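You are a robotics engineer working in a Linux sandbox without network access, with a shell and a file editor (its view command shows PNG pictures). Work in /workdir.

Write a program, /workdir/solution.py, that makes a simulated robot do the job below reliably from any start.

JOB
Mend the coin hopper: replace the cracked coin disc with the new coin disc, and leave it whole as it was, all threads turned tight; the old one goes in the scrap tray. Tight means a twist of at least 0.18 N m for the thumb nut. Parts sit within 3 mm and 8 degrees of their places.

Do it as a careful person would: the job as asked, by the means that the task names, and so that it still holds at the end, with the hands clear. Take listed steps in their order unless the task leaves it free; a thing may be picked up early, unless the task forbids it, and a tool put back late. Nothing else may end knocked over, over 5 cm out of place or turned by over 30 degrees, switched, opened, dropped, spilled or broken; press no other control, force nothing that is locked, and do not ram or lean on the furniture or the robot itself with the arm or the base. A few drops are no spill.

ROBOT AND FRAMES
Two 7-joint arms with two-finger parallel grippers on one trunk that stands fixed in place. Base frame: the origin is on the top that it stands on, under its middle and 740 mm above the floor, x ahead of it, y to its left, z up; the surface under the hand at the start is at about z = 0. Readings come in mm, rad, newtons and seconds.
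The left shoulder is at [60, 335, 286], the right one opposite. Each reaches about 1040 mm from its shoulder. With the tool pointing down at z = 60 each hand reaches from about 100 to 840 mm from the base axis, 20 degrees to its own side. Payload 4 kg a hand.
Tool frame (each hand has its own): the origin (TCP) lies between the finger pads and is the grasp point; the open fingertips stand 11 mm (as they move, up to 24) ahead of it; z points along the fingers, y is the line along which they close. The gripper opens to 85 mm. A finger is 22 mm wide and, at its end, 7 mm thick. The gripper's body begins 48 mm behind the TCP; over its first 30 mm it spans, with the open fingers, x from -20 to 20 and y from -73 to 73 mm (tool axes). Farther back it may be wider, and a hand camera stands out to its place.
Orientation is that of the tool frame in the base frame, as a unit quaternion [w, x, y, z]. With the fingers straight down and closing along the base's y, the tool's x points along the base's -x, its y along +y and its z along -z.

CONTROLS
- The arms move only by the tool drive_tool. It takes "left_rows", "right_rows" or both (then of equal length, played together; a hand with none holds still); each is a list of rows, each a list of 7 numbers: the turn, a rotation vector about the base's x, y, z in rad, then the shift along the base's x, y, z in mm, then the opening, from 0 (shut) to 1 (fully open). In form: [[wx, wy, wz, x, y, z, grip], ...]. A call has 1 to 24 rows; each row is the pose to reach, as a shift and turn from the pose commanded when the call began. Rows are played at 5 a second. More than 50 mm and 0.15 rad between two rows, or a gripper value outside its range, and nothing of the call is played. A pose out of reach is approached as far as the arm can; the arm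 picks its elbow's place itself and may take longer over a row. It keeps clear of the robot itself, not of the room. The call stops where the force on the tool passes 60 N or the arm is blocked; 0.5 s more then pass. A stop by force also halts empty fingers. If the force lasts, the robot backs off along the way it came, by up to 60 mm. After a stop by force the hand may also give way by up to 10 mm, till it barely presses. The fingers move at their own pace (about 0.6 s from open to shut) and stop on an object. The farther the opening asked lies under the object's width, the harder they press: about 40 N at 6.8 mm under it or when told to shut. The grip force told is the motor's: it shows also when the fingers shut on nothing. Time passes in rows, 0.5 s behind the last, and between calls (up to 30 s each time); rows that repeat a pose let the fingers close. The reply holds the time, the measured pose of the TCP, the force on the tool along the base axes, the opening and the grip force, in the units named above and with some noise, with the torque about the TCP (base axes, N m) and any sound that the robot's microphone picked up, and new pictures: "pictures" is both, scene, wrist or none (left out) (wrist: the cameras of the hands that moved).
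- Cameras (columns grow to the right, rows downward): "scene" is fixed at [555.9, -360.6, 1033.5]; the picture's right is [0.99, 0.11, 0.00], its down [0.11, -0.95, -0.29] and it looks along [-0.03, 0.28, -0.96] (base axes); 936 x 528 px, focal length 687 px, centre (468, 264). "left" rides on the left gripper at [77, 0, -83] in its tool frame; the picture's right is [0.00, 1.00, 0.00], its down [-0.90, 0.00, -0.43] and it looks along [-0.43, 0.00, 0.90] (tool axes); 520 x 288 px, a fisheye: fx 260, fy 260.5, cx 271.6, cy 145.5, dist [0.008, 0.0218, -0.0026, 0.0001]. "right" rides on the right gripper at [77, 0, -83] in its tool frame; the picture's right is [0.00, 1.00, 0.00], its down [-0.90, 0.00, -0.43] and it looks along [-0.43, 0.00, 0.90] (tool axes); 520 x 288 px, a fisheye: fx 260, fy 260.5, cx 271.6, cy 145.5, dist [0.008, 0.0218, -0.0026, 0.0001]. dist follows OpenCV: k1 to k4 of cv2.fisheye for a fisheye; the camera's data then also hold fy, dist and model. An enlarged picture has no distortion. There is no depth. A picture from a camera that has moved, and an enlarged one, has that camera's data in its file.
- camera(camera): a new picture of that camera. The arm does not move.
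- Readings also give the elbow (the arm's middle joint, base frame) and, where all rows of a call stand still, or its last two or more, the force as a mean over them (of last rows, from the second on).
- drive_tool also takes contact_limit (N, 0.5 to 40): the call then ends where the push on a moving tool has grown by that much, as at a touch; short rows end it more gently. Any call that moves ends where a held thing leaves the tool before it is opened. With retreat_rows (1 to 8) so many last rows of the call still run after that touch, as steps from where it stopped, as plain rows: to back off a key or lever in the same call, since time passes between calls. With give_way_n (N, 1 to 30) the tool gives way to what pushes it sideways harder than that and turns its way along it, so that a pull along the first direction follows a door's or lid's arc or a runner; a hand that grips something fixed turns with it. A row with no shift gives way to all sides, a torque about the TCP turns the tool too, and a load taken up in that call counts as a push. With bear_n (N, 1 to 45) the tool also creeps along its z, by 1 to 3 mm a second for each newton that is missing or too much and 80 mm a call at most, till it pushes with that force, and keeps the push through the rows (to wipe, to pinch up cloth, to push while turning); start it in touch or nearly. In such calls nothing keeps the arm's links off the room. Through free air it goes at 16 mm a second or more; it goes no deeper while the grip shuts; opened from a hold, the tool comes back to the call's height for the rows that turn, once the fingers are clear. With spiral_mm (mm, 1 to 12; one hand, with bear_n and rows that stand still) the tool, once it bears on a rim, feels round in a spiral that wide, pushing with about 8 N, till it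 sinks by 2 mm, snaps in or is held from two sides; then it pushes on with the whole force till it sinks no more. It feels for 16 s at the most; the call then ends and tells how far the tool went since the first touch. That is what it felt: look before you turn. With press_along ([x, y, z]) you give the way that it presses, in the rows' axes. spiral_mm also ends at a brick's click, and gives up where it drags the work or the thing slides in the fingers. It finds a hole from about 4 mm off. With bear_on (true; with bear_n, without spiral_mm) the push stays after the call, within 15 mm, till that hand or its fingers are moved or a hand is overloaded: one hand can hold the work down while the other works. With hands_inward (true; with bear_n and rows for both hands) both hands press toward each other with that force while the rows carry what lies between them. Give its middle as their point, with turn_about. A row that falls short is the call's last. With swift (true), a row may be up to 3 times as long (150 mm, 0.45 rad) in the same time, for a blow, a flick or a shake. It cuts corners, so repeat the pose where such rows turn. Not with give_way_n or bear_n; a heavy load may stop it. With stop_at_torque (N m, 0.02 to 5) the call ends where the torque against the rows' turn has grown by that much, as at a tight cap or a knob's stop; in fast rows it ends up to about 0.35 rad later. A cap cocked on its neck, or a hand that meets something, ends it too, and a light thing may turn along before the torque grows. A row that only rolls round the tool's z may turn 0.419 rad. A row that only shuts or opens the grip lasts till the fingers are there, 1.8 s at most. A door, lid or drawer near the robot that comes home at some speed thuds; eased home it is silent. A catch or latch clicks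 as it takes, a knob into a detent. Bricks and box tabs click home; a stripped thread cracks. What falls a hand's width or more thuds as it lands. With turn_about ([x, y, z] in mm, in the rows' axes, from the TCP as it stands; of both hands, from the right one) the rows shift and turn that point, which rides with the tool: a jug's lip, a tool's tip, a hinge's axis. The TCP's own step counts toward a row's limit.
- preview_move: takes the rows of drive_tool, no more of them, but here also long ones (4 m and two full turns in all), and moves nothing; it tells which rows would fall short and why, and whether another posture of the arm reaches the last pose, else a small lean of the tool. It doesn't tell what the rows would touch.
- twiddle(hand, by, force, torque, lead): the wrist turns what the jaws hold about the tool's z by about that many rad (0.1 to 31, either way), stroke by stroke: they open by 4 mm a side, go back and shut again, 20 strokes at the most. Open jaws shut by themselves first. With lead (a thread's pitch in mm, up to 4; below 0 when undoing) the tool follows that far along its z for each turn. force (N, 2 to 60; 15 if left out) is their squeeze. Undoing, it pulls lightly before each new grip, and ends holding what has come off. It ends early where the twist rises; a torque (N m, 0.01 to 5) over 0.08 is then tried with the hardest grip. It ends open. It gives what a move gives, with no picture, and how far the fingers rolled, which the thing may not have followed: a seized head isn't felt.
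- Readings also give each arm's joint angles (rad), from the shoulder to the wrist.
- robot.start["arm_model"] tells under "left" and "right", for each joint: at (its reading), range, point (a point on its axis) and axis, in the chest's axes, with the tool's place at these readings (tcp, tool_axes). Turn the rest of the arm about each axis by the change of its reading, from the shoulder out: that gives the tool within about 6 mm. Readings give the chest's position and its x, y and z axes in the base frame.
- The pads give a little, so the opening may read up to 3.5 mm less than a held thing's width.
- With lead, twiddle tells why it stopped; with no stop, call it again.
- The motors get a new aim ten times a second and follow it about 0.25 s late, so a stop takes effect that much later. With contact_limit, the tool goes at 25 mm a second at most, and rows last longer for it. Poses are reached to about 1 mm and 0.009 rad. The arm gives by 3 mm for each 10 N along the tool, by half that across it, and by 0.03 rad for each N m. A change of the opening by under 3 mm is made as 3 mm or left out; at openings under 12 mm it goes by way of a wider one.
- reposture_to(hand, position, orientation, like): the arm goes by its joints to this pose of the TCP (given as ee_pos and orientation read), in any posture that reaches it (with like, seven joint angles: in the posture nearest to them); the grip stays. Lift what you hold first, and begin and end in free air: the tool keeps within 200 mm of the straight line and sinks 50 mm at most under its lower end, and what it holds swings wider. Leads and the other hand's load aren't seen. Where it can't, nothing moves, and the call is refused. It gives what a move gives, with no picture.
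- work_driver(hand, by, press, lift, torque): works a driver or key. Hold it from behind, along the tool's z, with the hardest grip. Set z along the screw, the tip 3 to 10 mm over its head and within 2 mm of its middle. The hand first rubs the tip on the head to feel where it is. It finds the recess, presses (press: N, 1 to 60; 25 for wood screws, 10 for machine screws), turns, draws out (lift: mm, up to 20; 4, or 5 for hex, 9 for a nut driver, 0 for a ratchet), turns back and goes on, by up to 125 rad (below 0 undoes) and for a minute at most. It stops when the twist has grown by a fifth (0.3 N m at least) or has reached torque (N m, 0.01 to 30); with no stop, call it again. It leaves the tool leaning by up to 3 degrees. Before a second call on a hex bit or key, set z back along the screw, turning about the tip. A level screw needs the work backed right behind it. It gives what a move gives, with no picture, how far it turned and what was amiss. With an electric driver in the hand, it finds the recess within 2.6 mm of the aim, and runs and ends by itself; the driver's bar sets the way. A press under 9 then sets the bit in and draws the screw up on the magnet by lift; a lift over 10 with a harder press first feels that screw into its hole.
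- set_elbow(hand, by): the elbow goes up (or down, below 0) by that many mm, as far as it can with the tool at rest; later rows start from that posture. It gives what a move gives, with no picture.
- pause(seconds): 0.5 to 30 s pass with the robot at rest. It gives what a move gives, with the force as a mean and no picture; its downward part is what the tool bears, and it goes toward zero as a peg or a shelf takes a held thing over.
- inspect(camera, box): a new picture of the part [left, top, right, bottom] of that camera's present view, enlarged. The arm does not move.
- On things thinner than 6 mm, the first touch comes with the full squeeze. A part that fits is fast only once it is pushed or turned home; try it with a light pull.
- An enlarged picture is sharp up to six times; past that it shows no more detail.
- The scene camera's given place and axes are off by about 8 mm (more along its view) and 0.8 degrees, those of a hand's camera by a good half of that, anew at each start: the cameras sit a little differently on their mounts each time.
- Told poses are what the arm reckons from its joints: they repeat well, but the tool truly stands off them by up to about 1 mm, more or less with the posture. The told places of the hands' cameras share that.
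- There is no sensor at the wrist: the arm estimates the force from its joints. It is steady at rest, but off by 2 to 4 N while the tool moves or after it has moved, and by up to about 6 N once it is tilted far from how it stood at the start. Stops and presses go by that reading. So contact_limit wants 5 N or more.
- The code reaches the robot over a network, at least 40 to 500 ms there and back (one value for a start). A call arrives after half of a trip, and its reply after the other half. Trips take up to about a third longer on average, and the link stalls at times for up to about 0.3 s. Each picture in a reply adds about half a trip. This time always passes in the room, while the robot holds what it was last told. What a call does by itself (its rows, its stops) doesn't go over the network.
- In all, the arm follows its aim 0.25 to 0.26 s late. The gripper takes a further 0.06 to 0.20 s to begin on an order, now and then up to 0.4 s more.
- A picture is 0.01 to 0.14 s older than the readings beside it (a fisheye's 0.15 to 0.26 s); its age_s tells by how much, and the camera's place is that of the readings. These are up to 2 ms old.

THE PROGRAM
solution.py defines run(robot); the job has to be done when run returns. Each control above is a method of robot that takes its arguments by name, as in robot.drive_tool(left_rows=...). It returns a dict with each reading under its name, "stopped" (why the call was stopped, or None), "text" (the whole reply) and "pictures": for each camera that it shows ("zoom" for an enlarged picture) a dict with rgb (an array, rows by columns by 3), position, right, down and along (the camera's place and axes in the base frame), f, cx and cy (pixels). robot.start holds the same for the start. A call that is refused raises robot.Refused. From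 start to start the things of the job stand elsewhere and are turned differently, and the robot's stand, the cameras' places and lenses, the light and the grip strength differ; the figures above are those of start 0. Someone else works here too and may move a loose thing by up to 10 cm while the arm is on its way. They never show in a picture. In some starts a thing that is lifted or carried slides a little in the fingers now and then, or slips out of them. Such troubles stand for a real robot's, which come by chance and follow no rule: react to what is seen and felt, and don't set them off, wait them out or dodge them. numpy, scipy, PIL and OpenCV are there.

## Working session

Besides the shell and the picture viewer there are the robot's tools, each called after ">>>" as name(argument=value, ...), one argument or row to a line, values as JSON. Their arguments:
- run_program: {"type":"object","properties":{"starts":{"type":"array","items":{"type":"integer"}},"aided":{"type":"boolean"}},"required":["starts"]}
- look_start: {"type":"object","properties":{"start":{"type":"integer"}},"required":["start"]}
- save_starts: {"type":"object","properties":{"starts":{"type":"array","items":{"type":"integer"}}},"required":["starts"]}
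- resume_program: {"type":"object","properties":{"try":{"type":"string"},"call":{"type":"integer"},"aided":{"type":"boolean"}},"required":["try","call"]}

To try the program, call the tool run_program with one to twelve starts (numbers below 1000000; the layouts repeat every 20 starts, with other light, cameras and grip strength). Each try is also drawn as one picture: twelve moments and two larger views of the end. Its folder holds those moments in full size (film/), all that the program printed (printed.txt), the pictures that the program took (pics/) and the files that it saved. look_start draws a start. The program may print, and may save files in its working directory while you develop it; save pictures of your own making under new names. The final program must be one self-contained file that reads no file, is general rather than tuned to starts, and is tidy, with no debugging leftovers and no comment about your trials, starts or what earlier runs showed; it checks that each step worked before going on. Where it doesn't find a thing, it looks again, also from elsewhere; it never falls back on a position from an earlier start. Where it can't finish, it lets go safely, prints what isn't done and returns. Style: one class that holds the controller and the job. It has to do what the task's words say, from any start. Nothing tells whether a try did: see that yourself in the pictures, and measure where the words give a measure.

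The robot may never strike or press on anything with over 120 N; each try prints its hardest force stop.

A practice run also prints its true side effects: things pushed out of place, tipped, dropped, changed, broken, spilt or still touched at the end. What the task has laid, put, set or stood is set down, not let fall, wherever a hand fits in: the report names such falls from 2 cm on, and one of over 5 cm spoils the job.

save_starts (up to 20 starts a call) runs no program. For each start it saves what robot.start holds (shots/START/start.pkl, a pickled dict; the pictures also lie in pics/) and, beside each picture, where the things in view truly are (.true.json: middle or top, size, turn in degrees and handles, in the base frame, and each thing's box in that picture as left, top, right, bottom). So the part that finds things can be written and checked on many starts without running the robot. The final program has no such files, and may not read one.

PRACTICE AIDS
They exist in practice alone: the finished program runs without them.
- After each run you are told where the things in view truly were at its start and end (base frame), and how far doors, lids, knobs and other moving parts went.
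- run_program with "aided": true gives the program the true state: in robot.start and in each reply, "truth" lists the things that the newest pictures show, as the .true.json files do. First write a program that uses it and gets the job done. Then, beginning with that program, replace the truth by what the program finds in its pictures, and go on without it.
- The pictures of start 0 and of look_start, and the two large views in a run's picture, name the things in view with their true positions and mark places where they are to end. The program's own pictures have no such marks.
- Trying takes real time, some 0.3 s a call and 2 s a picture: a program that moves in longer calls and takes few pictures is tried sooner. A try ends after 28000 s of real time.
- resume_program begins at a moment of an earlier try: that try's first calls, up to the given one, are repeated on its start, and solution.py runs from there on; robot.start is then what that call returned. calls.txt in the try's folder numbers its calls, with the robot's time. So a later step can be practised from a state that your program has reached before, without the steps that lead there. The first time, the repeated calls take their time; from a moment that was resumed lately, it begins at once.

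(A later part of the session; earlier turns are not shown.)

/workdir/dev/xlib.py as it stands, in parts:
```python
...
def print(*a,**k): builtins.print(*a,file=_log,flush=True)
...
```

View /workdir/runs/012_start28/film.png

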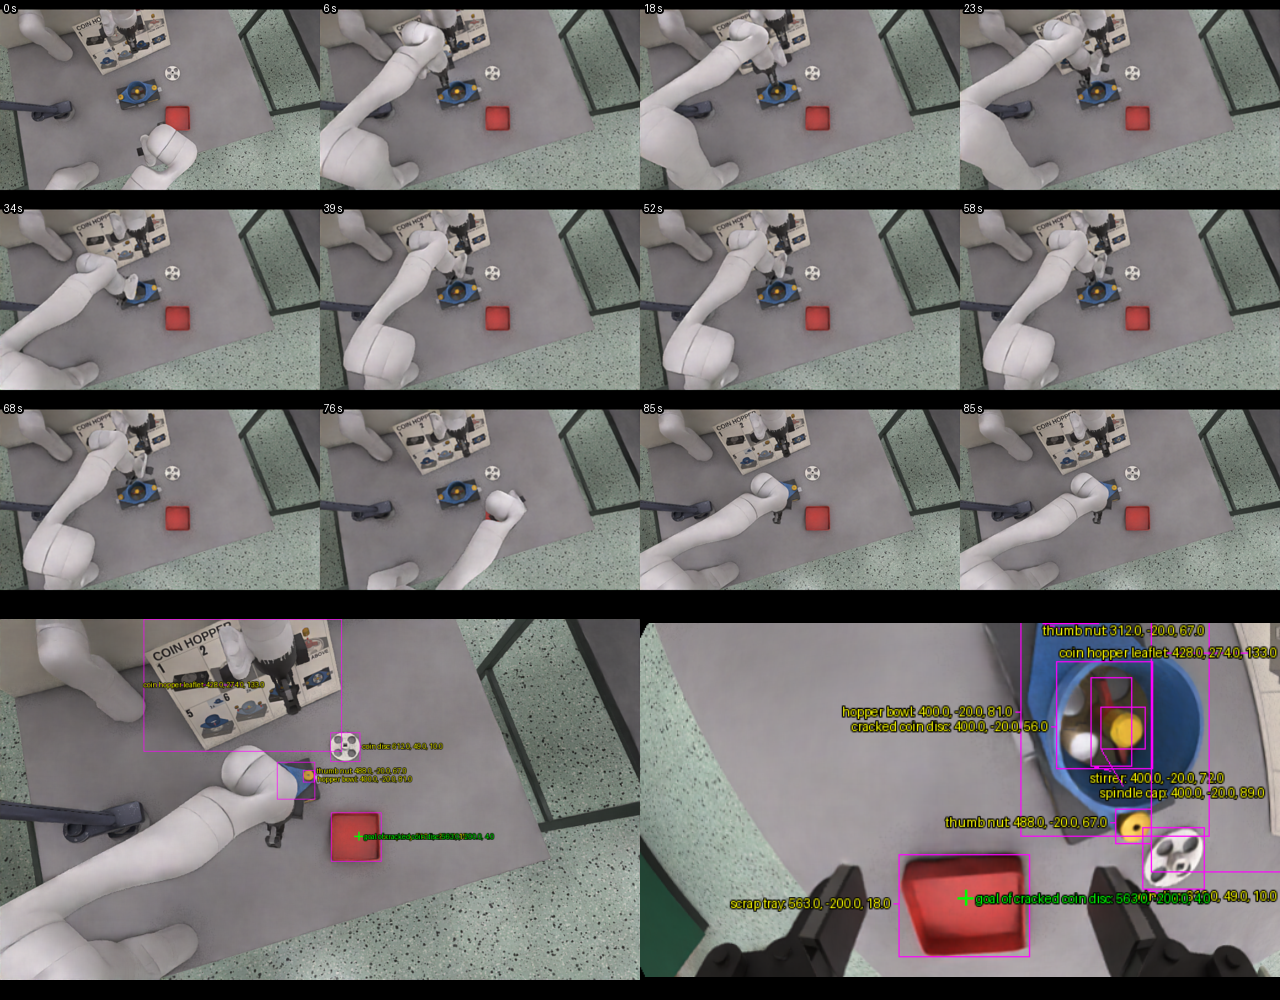

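```bash
cd /workdir && ls && cat dev/xlib.py && cat dev/x.sh dev/mont.py && ls runs
```

```text
dev
lay.py
m0.png
m12.png
m16.png
m4.png
m8.png
pics
runs
shots
solution.py
start0
v.png
import numpy as np, cv2, math, json
from scipy.spatial.transform import Rotation as Rot
np.set_printoptions(precision=2,suppress=True,linewidth=200)
def down(yaw):
    c,s=math.cos(yaw),math.sin(yaw)
    return np.array([[-c,-s,0],[-s,c,0],[0,0,-1.]])
class X:
    def __init__(s,robot,hand='right'):
        s.robot=robot; s.r=robot.start; s.h=hand
        s.g=min(1,s.r[hand+'_grip_width']/85)
        s.truth={}
        s.note(s.r)
    def note(s,r):
        if s.h+'_ee_pos' in r: s.r=r
        if r.get('truth'):
            s.truth=r['truth']
        return r
    @property
    def p(s): return np.array(s.r[s.h+'_ee_pos'],float)
    @property
    def R(s):
        q=s.r[s.h+'_orientation']; return Rot.from_quat([q[1],q[2],q[3],q[0]]).as_matrix()
    @property
    def yaw(s): return math.atan2(-s.R[1,0],-s.R[0,0])
    def show(s,tag=''):
        r=s.r;h=s.h
        print(tag,'t',r['t'],'p',s.p,'yaw %.3f'%s.yaw,'F',r[h+'_wrist_force'],'T',r[h+'_torque'],'w',r[h+'_grip_width'],'gf',r[h+'_grasp_force'],'q7',r[h+'_joint angles'][6],'stop',(r['stopped'] or '')[:60])
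        ex=[l for l in r['text'].split('\n') if not l.startswith(('left','right','chest','t:','stopped'))]
        if ex: print('      ',ex)
    def drive(s,rows,**k):
        return s.note(s.robot.drive_tool(**{s.h+'_rows':[list(map(float,x)) for x in rows]},**k))
    def go(s,p=None,dyaw=0,g=None,step=45,R=None,hold=0,**k):
        if g is not None: s.g=g/85
        d=np.zeros(3) if p is None else np.array(p,float)-s.p
        w=np.array([0,0,dyaw]) if R is None else Rot.from_matrix(R@s.R.T).as_rotvec()
        n=max(1,int(math.ceil(max(np.linalg.norm(d)/step,np.linalg.norm(w)/0.14))))
        i=0
        while i<n:
            m=min(24-hold,n-i)
            rows=[[*(w*(j+1)/n),*(d*(j+1)/n),s.g] for j in range(m)]
            i+=m
            if i==n: rows+=[rows[-1]]*hold
            r=s.drive(rows,**k)
            if r['stopped']: break
        return r
    def rel(s,d,**k): return s.go(s.p+np.array(d),**k)
    def grip(s,w):
        s.g=w/85; return s.drive([[0,0,0,0,0,0,s.g]])
    def cam(s,c=None): return s.note(s.robot.camera(camera=c or s.h))
    def zoom(s,box,c=None): return s.note(s.robot.inspect(camera=c or s.h,box=[int(b) for b in box]))
    def tw(s,**k): return s.note(s.robot.twiddle(hand=s.h,**k))
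    def tr(s,*names):
        for t in s.truth:
            if not names or any(n in t['name'] for n in names): print('     T',t['name'],t.get('centre'),t.get('yaw'),t.get('tilt'),t.get('foot_top_z'))
import time
def roll(x,ang,dz,step=0.4,**k):
    n=int(math.ceil(abs(ang)/step))
    return x.drive([[0,0,ang*(i+1)/n,0,0,dz*(i+1)/n,x.g] for i in range(n)],**k)

def look(x,P,half=25):
    """zoom the hand camera on base point P"""
    pos=x.p+x.R@np.array([77,0,-83.]); d=x.R.T@(np.array(P,float)-pos)
    c=np.array([d@[0,1,0],d@[-.902,0,-.431],d@[-.431,0,.902]])
    r=math.hypot(c[0],c[1]); th=math.atan2(r,c[2]); k=260*th/max(r,1e-9)
    u,v=271.6+k*c[0],145.5+k*c[1]; h=260*half/np.linalg.norm(d)
    return x.zoom([max(0,u-h),max(0,v-h),min(519,u+h),min(287,v+h)])
def setdown(x,xy,z,opening):
    x.go([*xy,x.p[2]]); x.go([*xy,z+8]); x.go([*xy,z-6],step=7,contact_limit=6); x.show('set')
    x.grip(opening); x.rel([0,0,60]); look(x,[*xy,10],45)

def fine(x,p,R=None):
    for i in range(2):
        x.go(p,R=R)
def pick(x,xy,z,yaw,opening,close=0):
    x.go([*x.p[:2],170]); x.go([*xy,170],R=down(yaw),g=opening); x.note(x.robot.set_elbow(hand=x.h,by=300)); x.go([*xy,z+30],R=down(yaw)); x.go([*xy,z],R=down(yaw)); x.grip(close); x.show('picked'); x.go([*xy,170])
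import builtins
_log=open('log.txt','w')
def print(*a,**k): builtins.print(*a,file=_log,flush=True)
def wrap(a): return (a+math.pi)%(2*math.pi)-math.pi
def azim(x,p): return math.atan2(p[1]-(335 if x.h=='left' else -335),p[0]-60)
def goto(x,p,rho,**k):
    cur=x.r[x.h+'_joint angles'][6]*(1 if x.h=='right' else -1)
    r0=x.yaw-azim(x,x.p)+math.pi; r0=cur+wrap(r0-cur)
    return x.go(p,dyaw=rho-r0+wrap(azim(x,p)-azim(x,x.p)),**k)
def up(x): x.note(x.robot.set_elbow(hand=x.h,by=300))
#!/bin/bash
cat /workdir/dev/xlib.py - > /workdir/solution.py
import sys,glob,cv2,numpy as np
cols=int(sys.argv[1]); H=int(sys.argv[2]); fs=sys.argv[3:]
ims=[]
for f in fs:
    i=cv2.imread(f); s=H/i.shape[0]; i=cv2.resize(i,None,fx=s,fy=s,interpolation=cv2.INTER_AREA if s<1 else cv2.INTER_CUBIC)
    cv2.putText(i,f.split('/')[-1][:-4],(4,14),0,0.5,(0,0,255),1); ims.append(i)
W=max(i.shape[1] for i in ims)
rows=(len(ims)+cols-1)//cols
o=np.zeros((rows*H,cols*W,3),np.uint8)
for k,i in enumerate(ims): o[k//cols*H:k//cols*H+i.shape[0],k%cols*W:k%cols*W+i.shape[1]]=i[:H]
cv2.imwrite('/workdir/v.png',o)
002_start6
003_start0
004_start0
005_start0
006_start0
007_start0
008_start0
008_start14
009_start0
010_start0
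011_start0
012_start20
012_start21
012_start22
012_start24
012_start25
012_start28
012_start30
012_start31
012_start32
012_start34
012_start36
012_start37
```

View /workdir/start0/pics/000_scene.png

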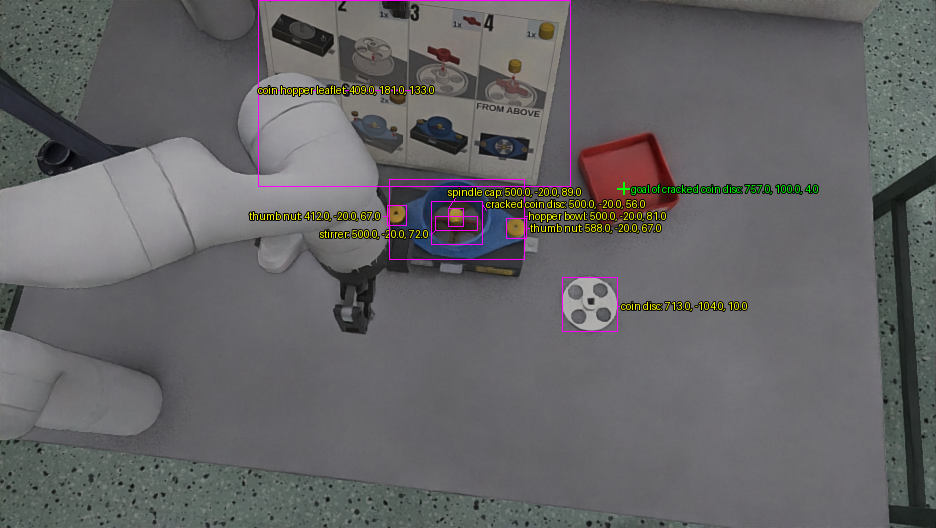

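```bash
cd /workdir && python3 - <<'E'
import cv2,numpy as np
for k in range(2):
    ims=[]
    for s in range(k*10,k*10+10):
        i=cv2.imread(f'shots/{s}/pics/000_scene.png'); i=cv2.resize(i,(624,352),interpolation=cv2.INTER_AREA)
        cv2.putText(i,str(s),(4,24),0,0.9,(0,0,255),2); ims.append(i)
    ims+= [np.zeros_like(ims[0])]*2
    cv2.imwrite(f'm{k}.png',np.vstack([np.hstack(ims[r*3:r*3+3]) for r in range(4)]))
E
cat shots/0/pics/000_scene.json; echo; cat shots/0/pics/000_right.json; echo; cat shots/0/pics/000_scene.true.json | head -c 3000; python3 -c "
import pickle
d=pickle.load(open('/workdir/shots/0/start.pkl','rb'))
print(d.keys()); print(d['arm_model']); print(d['text']); print({k:(v if k!='rgb' else v.shape) for k,v in d['pictures']['right'].items()})"
```

```text
{"position": [555.9, -360.6, 1033.5], "right": [0.994, 0.1098, 0.0], "down": [0.1052, -0.9522, -0.2866], "along": [-0.0315, 0.2849, -0.958], "f": 686.6, "cx": 468.0, "cy": 264.0, "age_s": 0.017}
{"position": [349.4, -170.4, 367.8], "right": [0.0008, 1.0, 0.001], "down": [0.9021, -0.001, 0.4314], "along": [0.4314, 0.0006, -0.9021], "f": 260.0, "cx": 271.6, "cy": 145.5, "fy": 260.5, "dist": [0.008, 0.0218, -0.0026, 0.0001], "model": "fisheye", "age_s": 0.211}
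{"time_s": 0.0, "things": [{"name": "coin disc", "centre": [713.0, -104.0, 10.0], "size": [83.0, 83.0, 19.0], "yaw": 101.0, "tilt": 0, "foot_top_z": [0.0, 19.0], "box": [562, 277, 617, 331]}, {"name": "stirrer", "centre": [500.0, -20.0, 72.0], "size": [62.0, 24.0, 14.0], "yaw": 0.0, "tilt": 0, "foot_top_z": [65.0, 79.0], "box": [435, 216, 477, 230]}, {"name": "hopper bowl", "centre": [500.0, -20.0, 81.0], "size": [204.0, 101.0, 54.0], "yaw": 0.0, "tilt": 0, "foot_top_z": [54.0, 108.0], "box": [389, 179, 524, 259]}, {"name": "spindle cap", "centre": [500.0, -20.0, 89.0], "size": [22.0, 22.0, 19.0], "yaw": 0.0, "tilt": 0, "foot_top_z": [80.0, 99.0], "box": [448, 208, 463, 226]}, {"name": "thumb nut", "centre": [412.0, -20.0, 67.0], "size": [28.0, 27.0, 17.0], "yaw": 0.0, "tilt": 0, "foot_top_z": [58.0, 75.0], "box": [387, 205, 406, 225]}, {"name": "thumb nut", "centre": [588.0, -20.0, 67.0], "size": [28.0, 27.0, 17.0], "yaw": 0.0, "tilt": 0, "foot_top_z": [58.0, 75.0], "box": [506, 218, 526, 238]}, {"name": "cracked coin disc", "centre": [500.0, -20.0, 56.0], "size": [83.0, 83.0, 19.0], "yaw": 0.0, "tilt": 0, "foot_top_z": [46.0, 65.0], "box": [431, 201, 482, 244]}, {"name": "scrap", "top": [757.0, 100.0, 4.0], "size": [119.0, 119.0], "yaw": 23.0}, {"name": "coin hopper leaflet", "centre": [409.0, 181.0, 133.0], "size": [420.0, 193.0, 265.0], "yaw": -2.0, "tilt": 0, "foot_top_z": [0.0, 265.0], "box": [258, 0, 570, 186]}]}dict_keys(['stopped', 'text', 't', 'left_ee_pos', 'left_orientation', 'left_wrist_force', 'left_torque', 'left_grip_width', 'left_grasp_force', 'left_joint angles', 'left_elbow', 'right_ee_pos', 'right_orientation', 'right_wrist_force', 'right_torque', 'right_grip_width', 'right_grasp_force', 'right_joint angles', 'right_elbow', 'chest position', 'chest axes',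 'pictures', 'arm_model'])
{'left': {'at': [0.01292, 0.21398, -0.44523, 1.58144, 0.0939, 1.36677, 2.67367], 'range': [[-3.05433, 3.05433], [-2.19911, 2.19911], [-3.05433, 3.05433], [0.03491, 2.53073], [-3.05433, 3.05433], [-2.04204, 2.04204], [-3.05433, 3.05433]], 'point': [[60.0, 330.0, -128.3], [60.1, 335.4, 0.0], [104.8, 341.2, 205.6], [146.8, 334.9, 411.8], [326.2, 237.1, 370.2], [418.7, 190.1, 348.8], [418.7, 190.0, 181.4]], 'axis': [[0.0, 0.0, -1.0], [0.0129, 0.9999, 0.0], [0.2124, -0.0027, 0.9772], [0.4324, 0.897, -0.0915], [0.874, -0.4419, -0.2021], [0.4513, 0.8924, 0.0004], [0.0006, 0.0002, -1.0]], 'slides': [False, False, False, False, False, False, False], 'tcp': [418.8, 190.0, 39.3], 'tool_axes': [[-1.0, 0.0003, -0.0006], [0.0003, 1.0, 0.0002], [0.0006, 0.0002, -1.0]]}, 'right': {'at': [-0.18186, 0.34418, -0.80303, 1.62752, 0.25604, 1.2795, 2.47488], 'range': [[-3.05433, 3.05433], [-2.19911, 2.19911], [-3.05433, 3.05433], [0.03491, 2.53073], [-3.05433, 3.05433], [-2.04204, 2.04204], [-3.05433, 3.05433]], 'point': [[60.0, -330.0, -128.3], [59.0, -335.3, 0.0], [127.7, -354.4, 198.1], [194.1, -362.1, 397.7], [347.6, -233.6, 339.3], [427.3, -170.8, 308.8], [427.1, -170.6, 141.4]], 'axis': [[0.0, 0.0, 1.0], [0.1808, 0.9835, 0.0], [-0.3319, 0.061, -0.9413], [-0.5405, 0.8056, 0.2428], [-0.753, -0.5919, 0.2874], [-0.6179, 0.7863, 0.0002], [0.0003, 0.0, 1.0]], 'slides': [False, False, False, False, False, False, False], 'tcp': [427.1, -170.6, -0.7], 'tool_axes': [[-1.0, 0.0006, 0.0003], [0.0006, 1.0, 0.0], [-0.0003, 0.0, -1.0]]}}
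t: 0.0
left_ee_pos: [419.0, 190.0, 325.0]
left_orientation: [0.0, 0.0, 1.0, 0.0]
left_wrist_force: [0.1, -0.1, 0.2]
left_torque: [0.01, 0.02, 0.0]
left_grip_width: 85.2
left_grasp_force: 0.0
left_joint angles: [0.012, 0.215, -0.445, 1.581, 0.094, 1.367, 2.674]
left_elbow: [147.0, 335.0, 697.9]
right_ee_pos: [427.0, -170.7, 285.2]
right_orientation: [0.0, 0.0, 1.0, 0.0]
right_wrist_force: [0.0, 0.0, 0.0]
right_torque: [0.01, -0.01, 0.01]
right_grip_width: 85.2
right_grasp_force: 0.0
right_joint angles: [-0.182, 0.344, -0.803, 1.628, 0.257, 1.279, 2.475]
right_elbow: [194.0, -361.8, 683.0]
chest position: [-0.1, -0.0, 286.0]
chest axes: [[1.0, 0.0, 0.0], [0.0, 1.0, 0.0], [0.0, 0.0, 1.0]]
{'position': array([ 349.4, -170.4,  367.8]), 'right': array([8.e-04, 1.e+00, 1.e-03]), 'down': array([ 0.9021, -0.001 ,  0.4314]), 'along': array([ 4.314e-01,  6.000e-04, -9.021e-01]), 'f': 260.0, 'cx': 271.6, 'cy': 145.5, 'fy': 260.5, 'dist': array([ 0.008 ,  0.0218, -0.0026,  0.0001]), 'model': 'fisheye', 'age_s': 0.211, 'rgb': (288, 520, 3)}
```

View /workdir/m0.png

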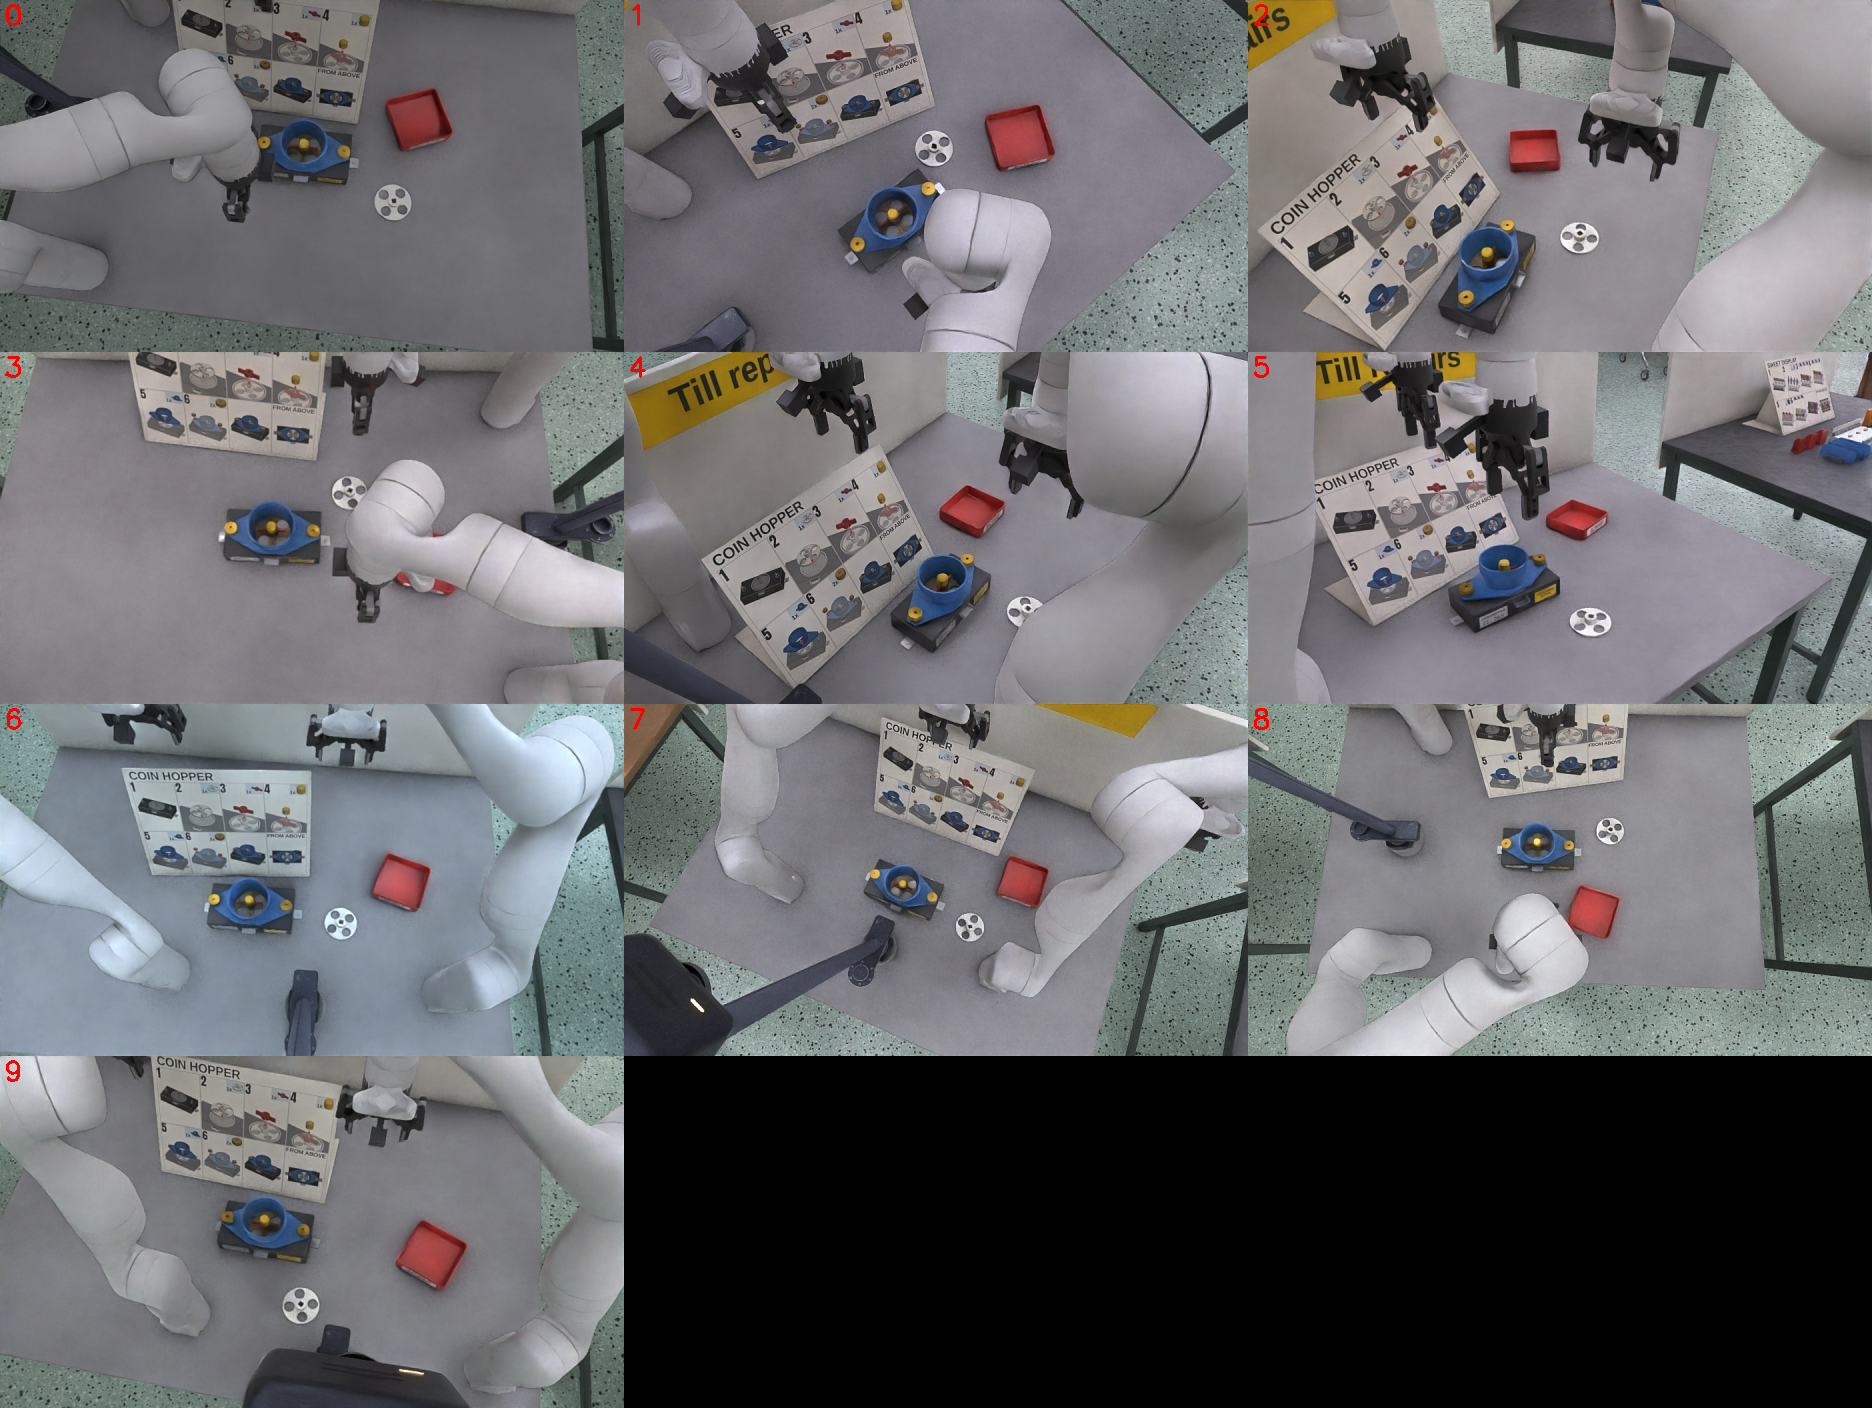

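View /workdir/m1.png

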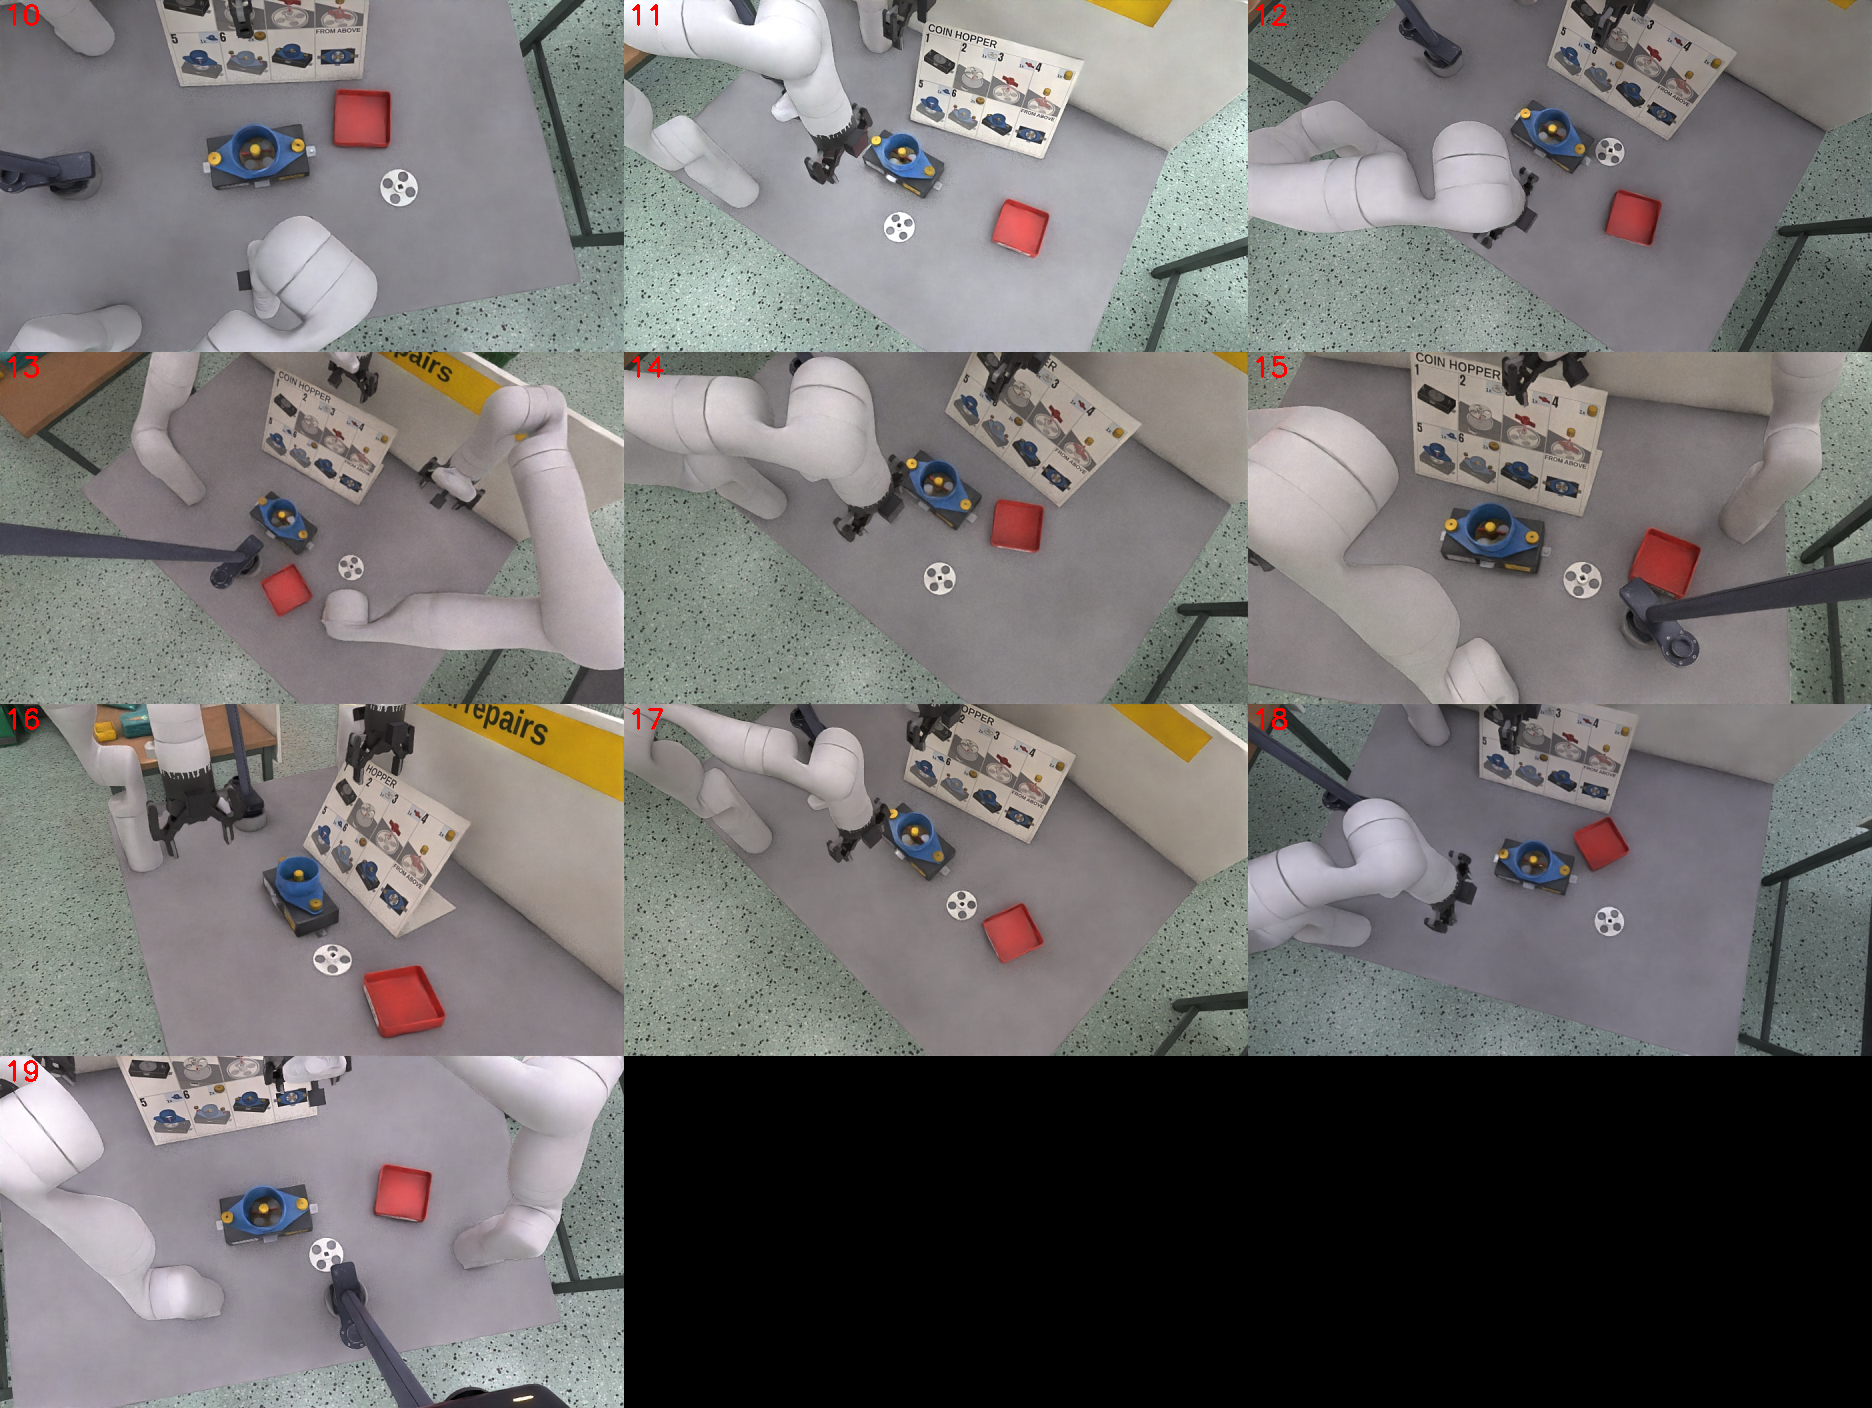

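```bash
cd /workdir && cat solution.py | sed -n '/^def up/,$p'; ls runs/012_start20/pics | grep png | tr '\n' ' '; ls runs/008_start0/pics | grep png | tr '\n' ' '; echo; ls runs/009_start0/pics | grep png | tr '\n' ' '; echo; ls runs/010_start0/pics | grep png | tr '\n' ' '; echo; ls runs/011_start0/pics | grep png | tr '\n' ' '; python3 dev/mont.py 4 420 runs/012_start20/pics/*zoom.png
```

```text
def up(x): x.note(x.robot.set_elbow(hand=x.h,by=300))
def run(robot):
    x=X(robot); t0=time.time()
    T={t['name']:t for t in robot.start['truth']}
    H=np.array(T['hopper bowl']['centre']); H[2]=0
    x.go([*x.p[:2],300])
    for rho,z,side,fw in ((2.3,250,40,30),(0.8,170,-35,0),(-0.8,250,-45,30),(-2.3,170,35,0)):
        yaw=rho+azim(x,H)-math.pi; R=down(yaw)
        goto(x,H+[0,0,z]+R[:,1]*side+R[:,0]*fw,rho); up(x); x.drive([[0,0,0,0,0,0,1]]); x.show('view'); x.cam(); look(x,H+[0,0,75],115)
    def tr(name):
        for t in x.truth:
            if t['name']==name: return t
    D=np.array(T['coin disc']['centre']); D[2]=0
    goto(x,D+[0,0,200],-1.5,g=40,hold=2); x.show('over disc'); x.cam(); x.tr('coin disc','scrap')
    for k in range(3):
        t=tr('coin disc')
        if not t: break
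        D=np.array(t['centre']); D[2]=0
        x.go(D+[0,0,90],hold=2,g=38); look(x,D+[0,0,10],55); x.cam(); x.tr('coin disc')
        D2=np.array(tr('coin disc')['centre']); D2[2]=0
        if np.linalg.norm(D2-D)>3: print('MOVED'); x.go(D2+[0,0,90]); D=D2
        x.go(D+[0,0,31]); x.grip(0); x.show('picked')
        for d in ([0,0,60],[0,0,90],[-60,-80,0],[60,80,0],[0,0,-140]):
            r=x.rel(d,hold=2); x.show('carry'); x.cam(); t=tr('coin disc')
            if t: print('    rel',np.array(t['centre'])-x.p,t['yaw'],t['tilt'])
            if d[2]==90: look(x,x.p+[0,0,-20],50)
            if r['stopped']: print('LOST'); break
        else:
            x.rel([0,0,-16],step=8,contact_limit=6); x.show('set')
        x.grip(38); x.go([*x.p[:2],max(150,x.p[2])]); x.cam(); x.tr('coin disc')
    x.go([*x.p[:2],200])
    S=np.array(T['scrap']['top']); v=S[:2]-[60,-335]; n=np.linalg.norm(v); P=np.array([60,-335])+v*min(1,670/n)
    goto(x,[*P,200],0,hold=2,g=85); x.show('tray'); x.cam(); x.tr('scrap')
    q=x.r['right_orientation']; j=list(x.r['right_joint angles'])
    Rq=Rot.from_matrix(down(2.0+azim(x,H)-math.pi)).as_quat()
    try:
        x.note(robot.reposture_to(hand='right',position=list(H+[0,-100,200]),orientation=[Rq[3],*Rq[:3]],like=[azim(x,H),0.6,0,1.5,0,1.0,2.0])); x.show('reposture'); print(x.r['right_joint angles'])
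    except robot.Refused as e: print(e)
    x.cam('scene')
    print('real',time.time()-t0)
000_left.png 000_right.png 000_scene.png 006_right.png 007_zoom.png 012_right.png 013_zoom.png 018_right.png 019_zoom.png 024_right.png 025_zoom.png 027_right.png 030_zoom.png 031_right.png 035_right.png 038_right.png 039_zoom.png 041_right.png 043_right.png 046_right.png 050_right.png 053_zoom.png 054_right.png 058_right.png 061_right.png 062_zoom.png 064_right.png 066_right.png 069_right.png 073_right.png 076_zoom.png 077_right.png 081_right.png 084_right.png 085_zoom.png 087_right.png 089_right.png 092_right.png 096_right.png 100_right.png 103_scene.png 000_left.png 000_right.png 000_scene.png 049_zoom.png 057_zoom.png 104_zoom.png 112_zoom.png 115_zoom.png 119_right.png 122_right.png 129_zoom.png 132_zoom.png 134_zoom.png 
135_zoom.png 150_zoom.png 157_zoom.png 160_zoom.png 168_zoom.png 175_zoom.png 178_zoom.png 186_zoom.png 193_zoom.png 196_zoom.png 198_zoom.png 
219_right.png 234_right.png 255_right.png 260_right.png 274_right.png 287_right.png 289_right.png 295_right.png 298_right.png 300_right.png 302_right.png 304_right.png 306_right.png 308_right.png 310_right.png 312_right.png 314_right.png 316_right.png 318_right.png 320_right.png 322_right.png 324_right.png 327_right.png 329_right.png 
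330_right.png 335_right.png 341_right.png 346_right.png 351_right.png 357_right.png 362_right.png 367_right.png 370_right.png 372_right.png 374_right.png 376_right.png 378_right.png 380_right.png 382_right.png 384_right.png 386_right.png 388_right.png 390_right.png 392_right.png 394_right.png 396_right.png 398_right.png 400_right.png 402_right.png 404_right.png 406_right.png 408_right.png 414_right.png 416_right.png 418_right.png 420_right.png 422_right.png 425_right.png 427_right.png 429_right.png 431_right.png 433_right.png 435_right.png 437_right.png 439_right.png 441_right.png 443_right.png 445_right.png 447_right.png 
```

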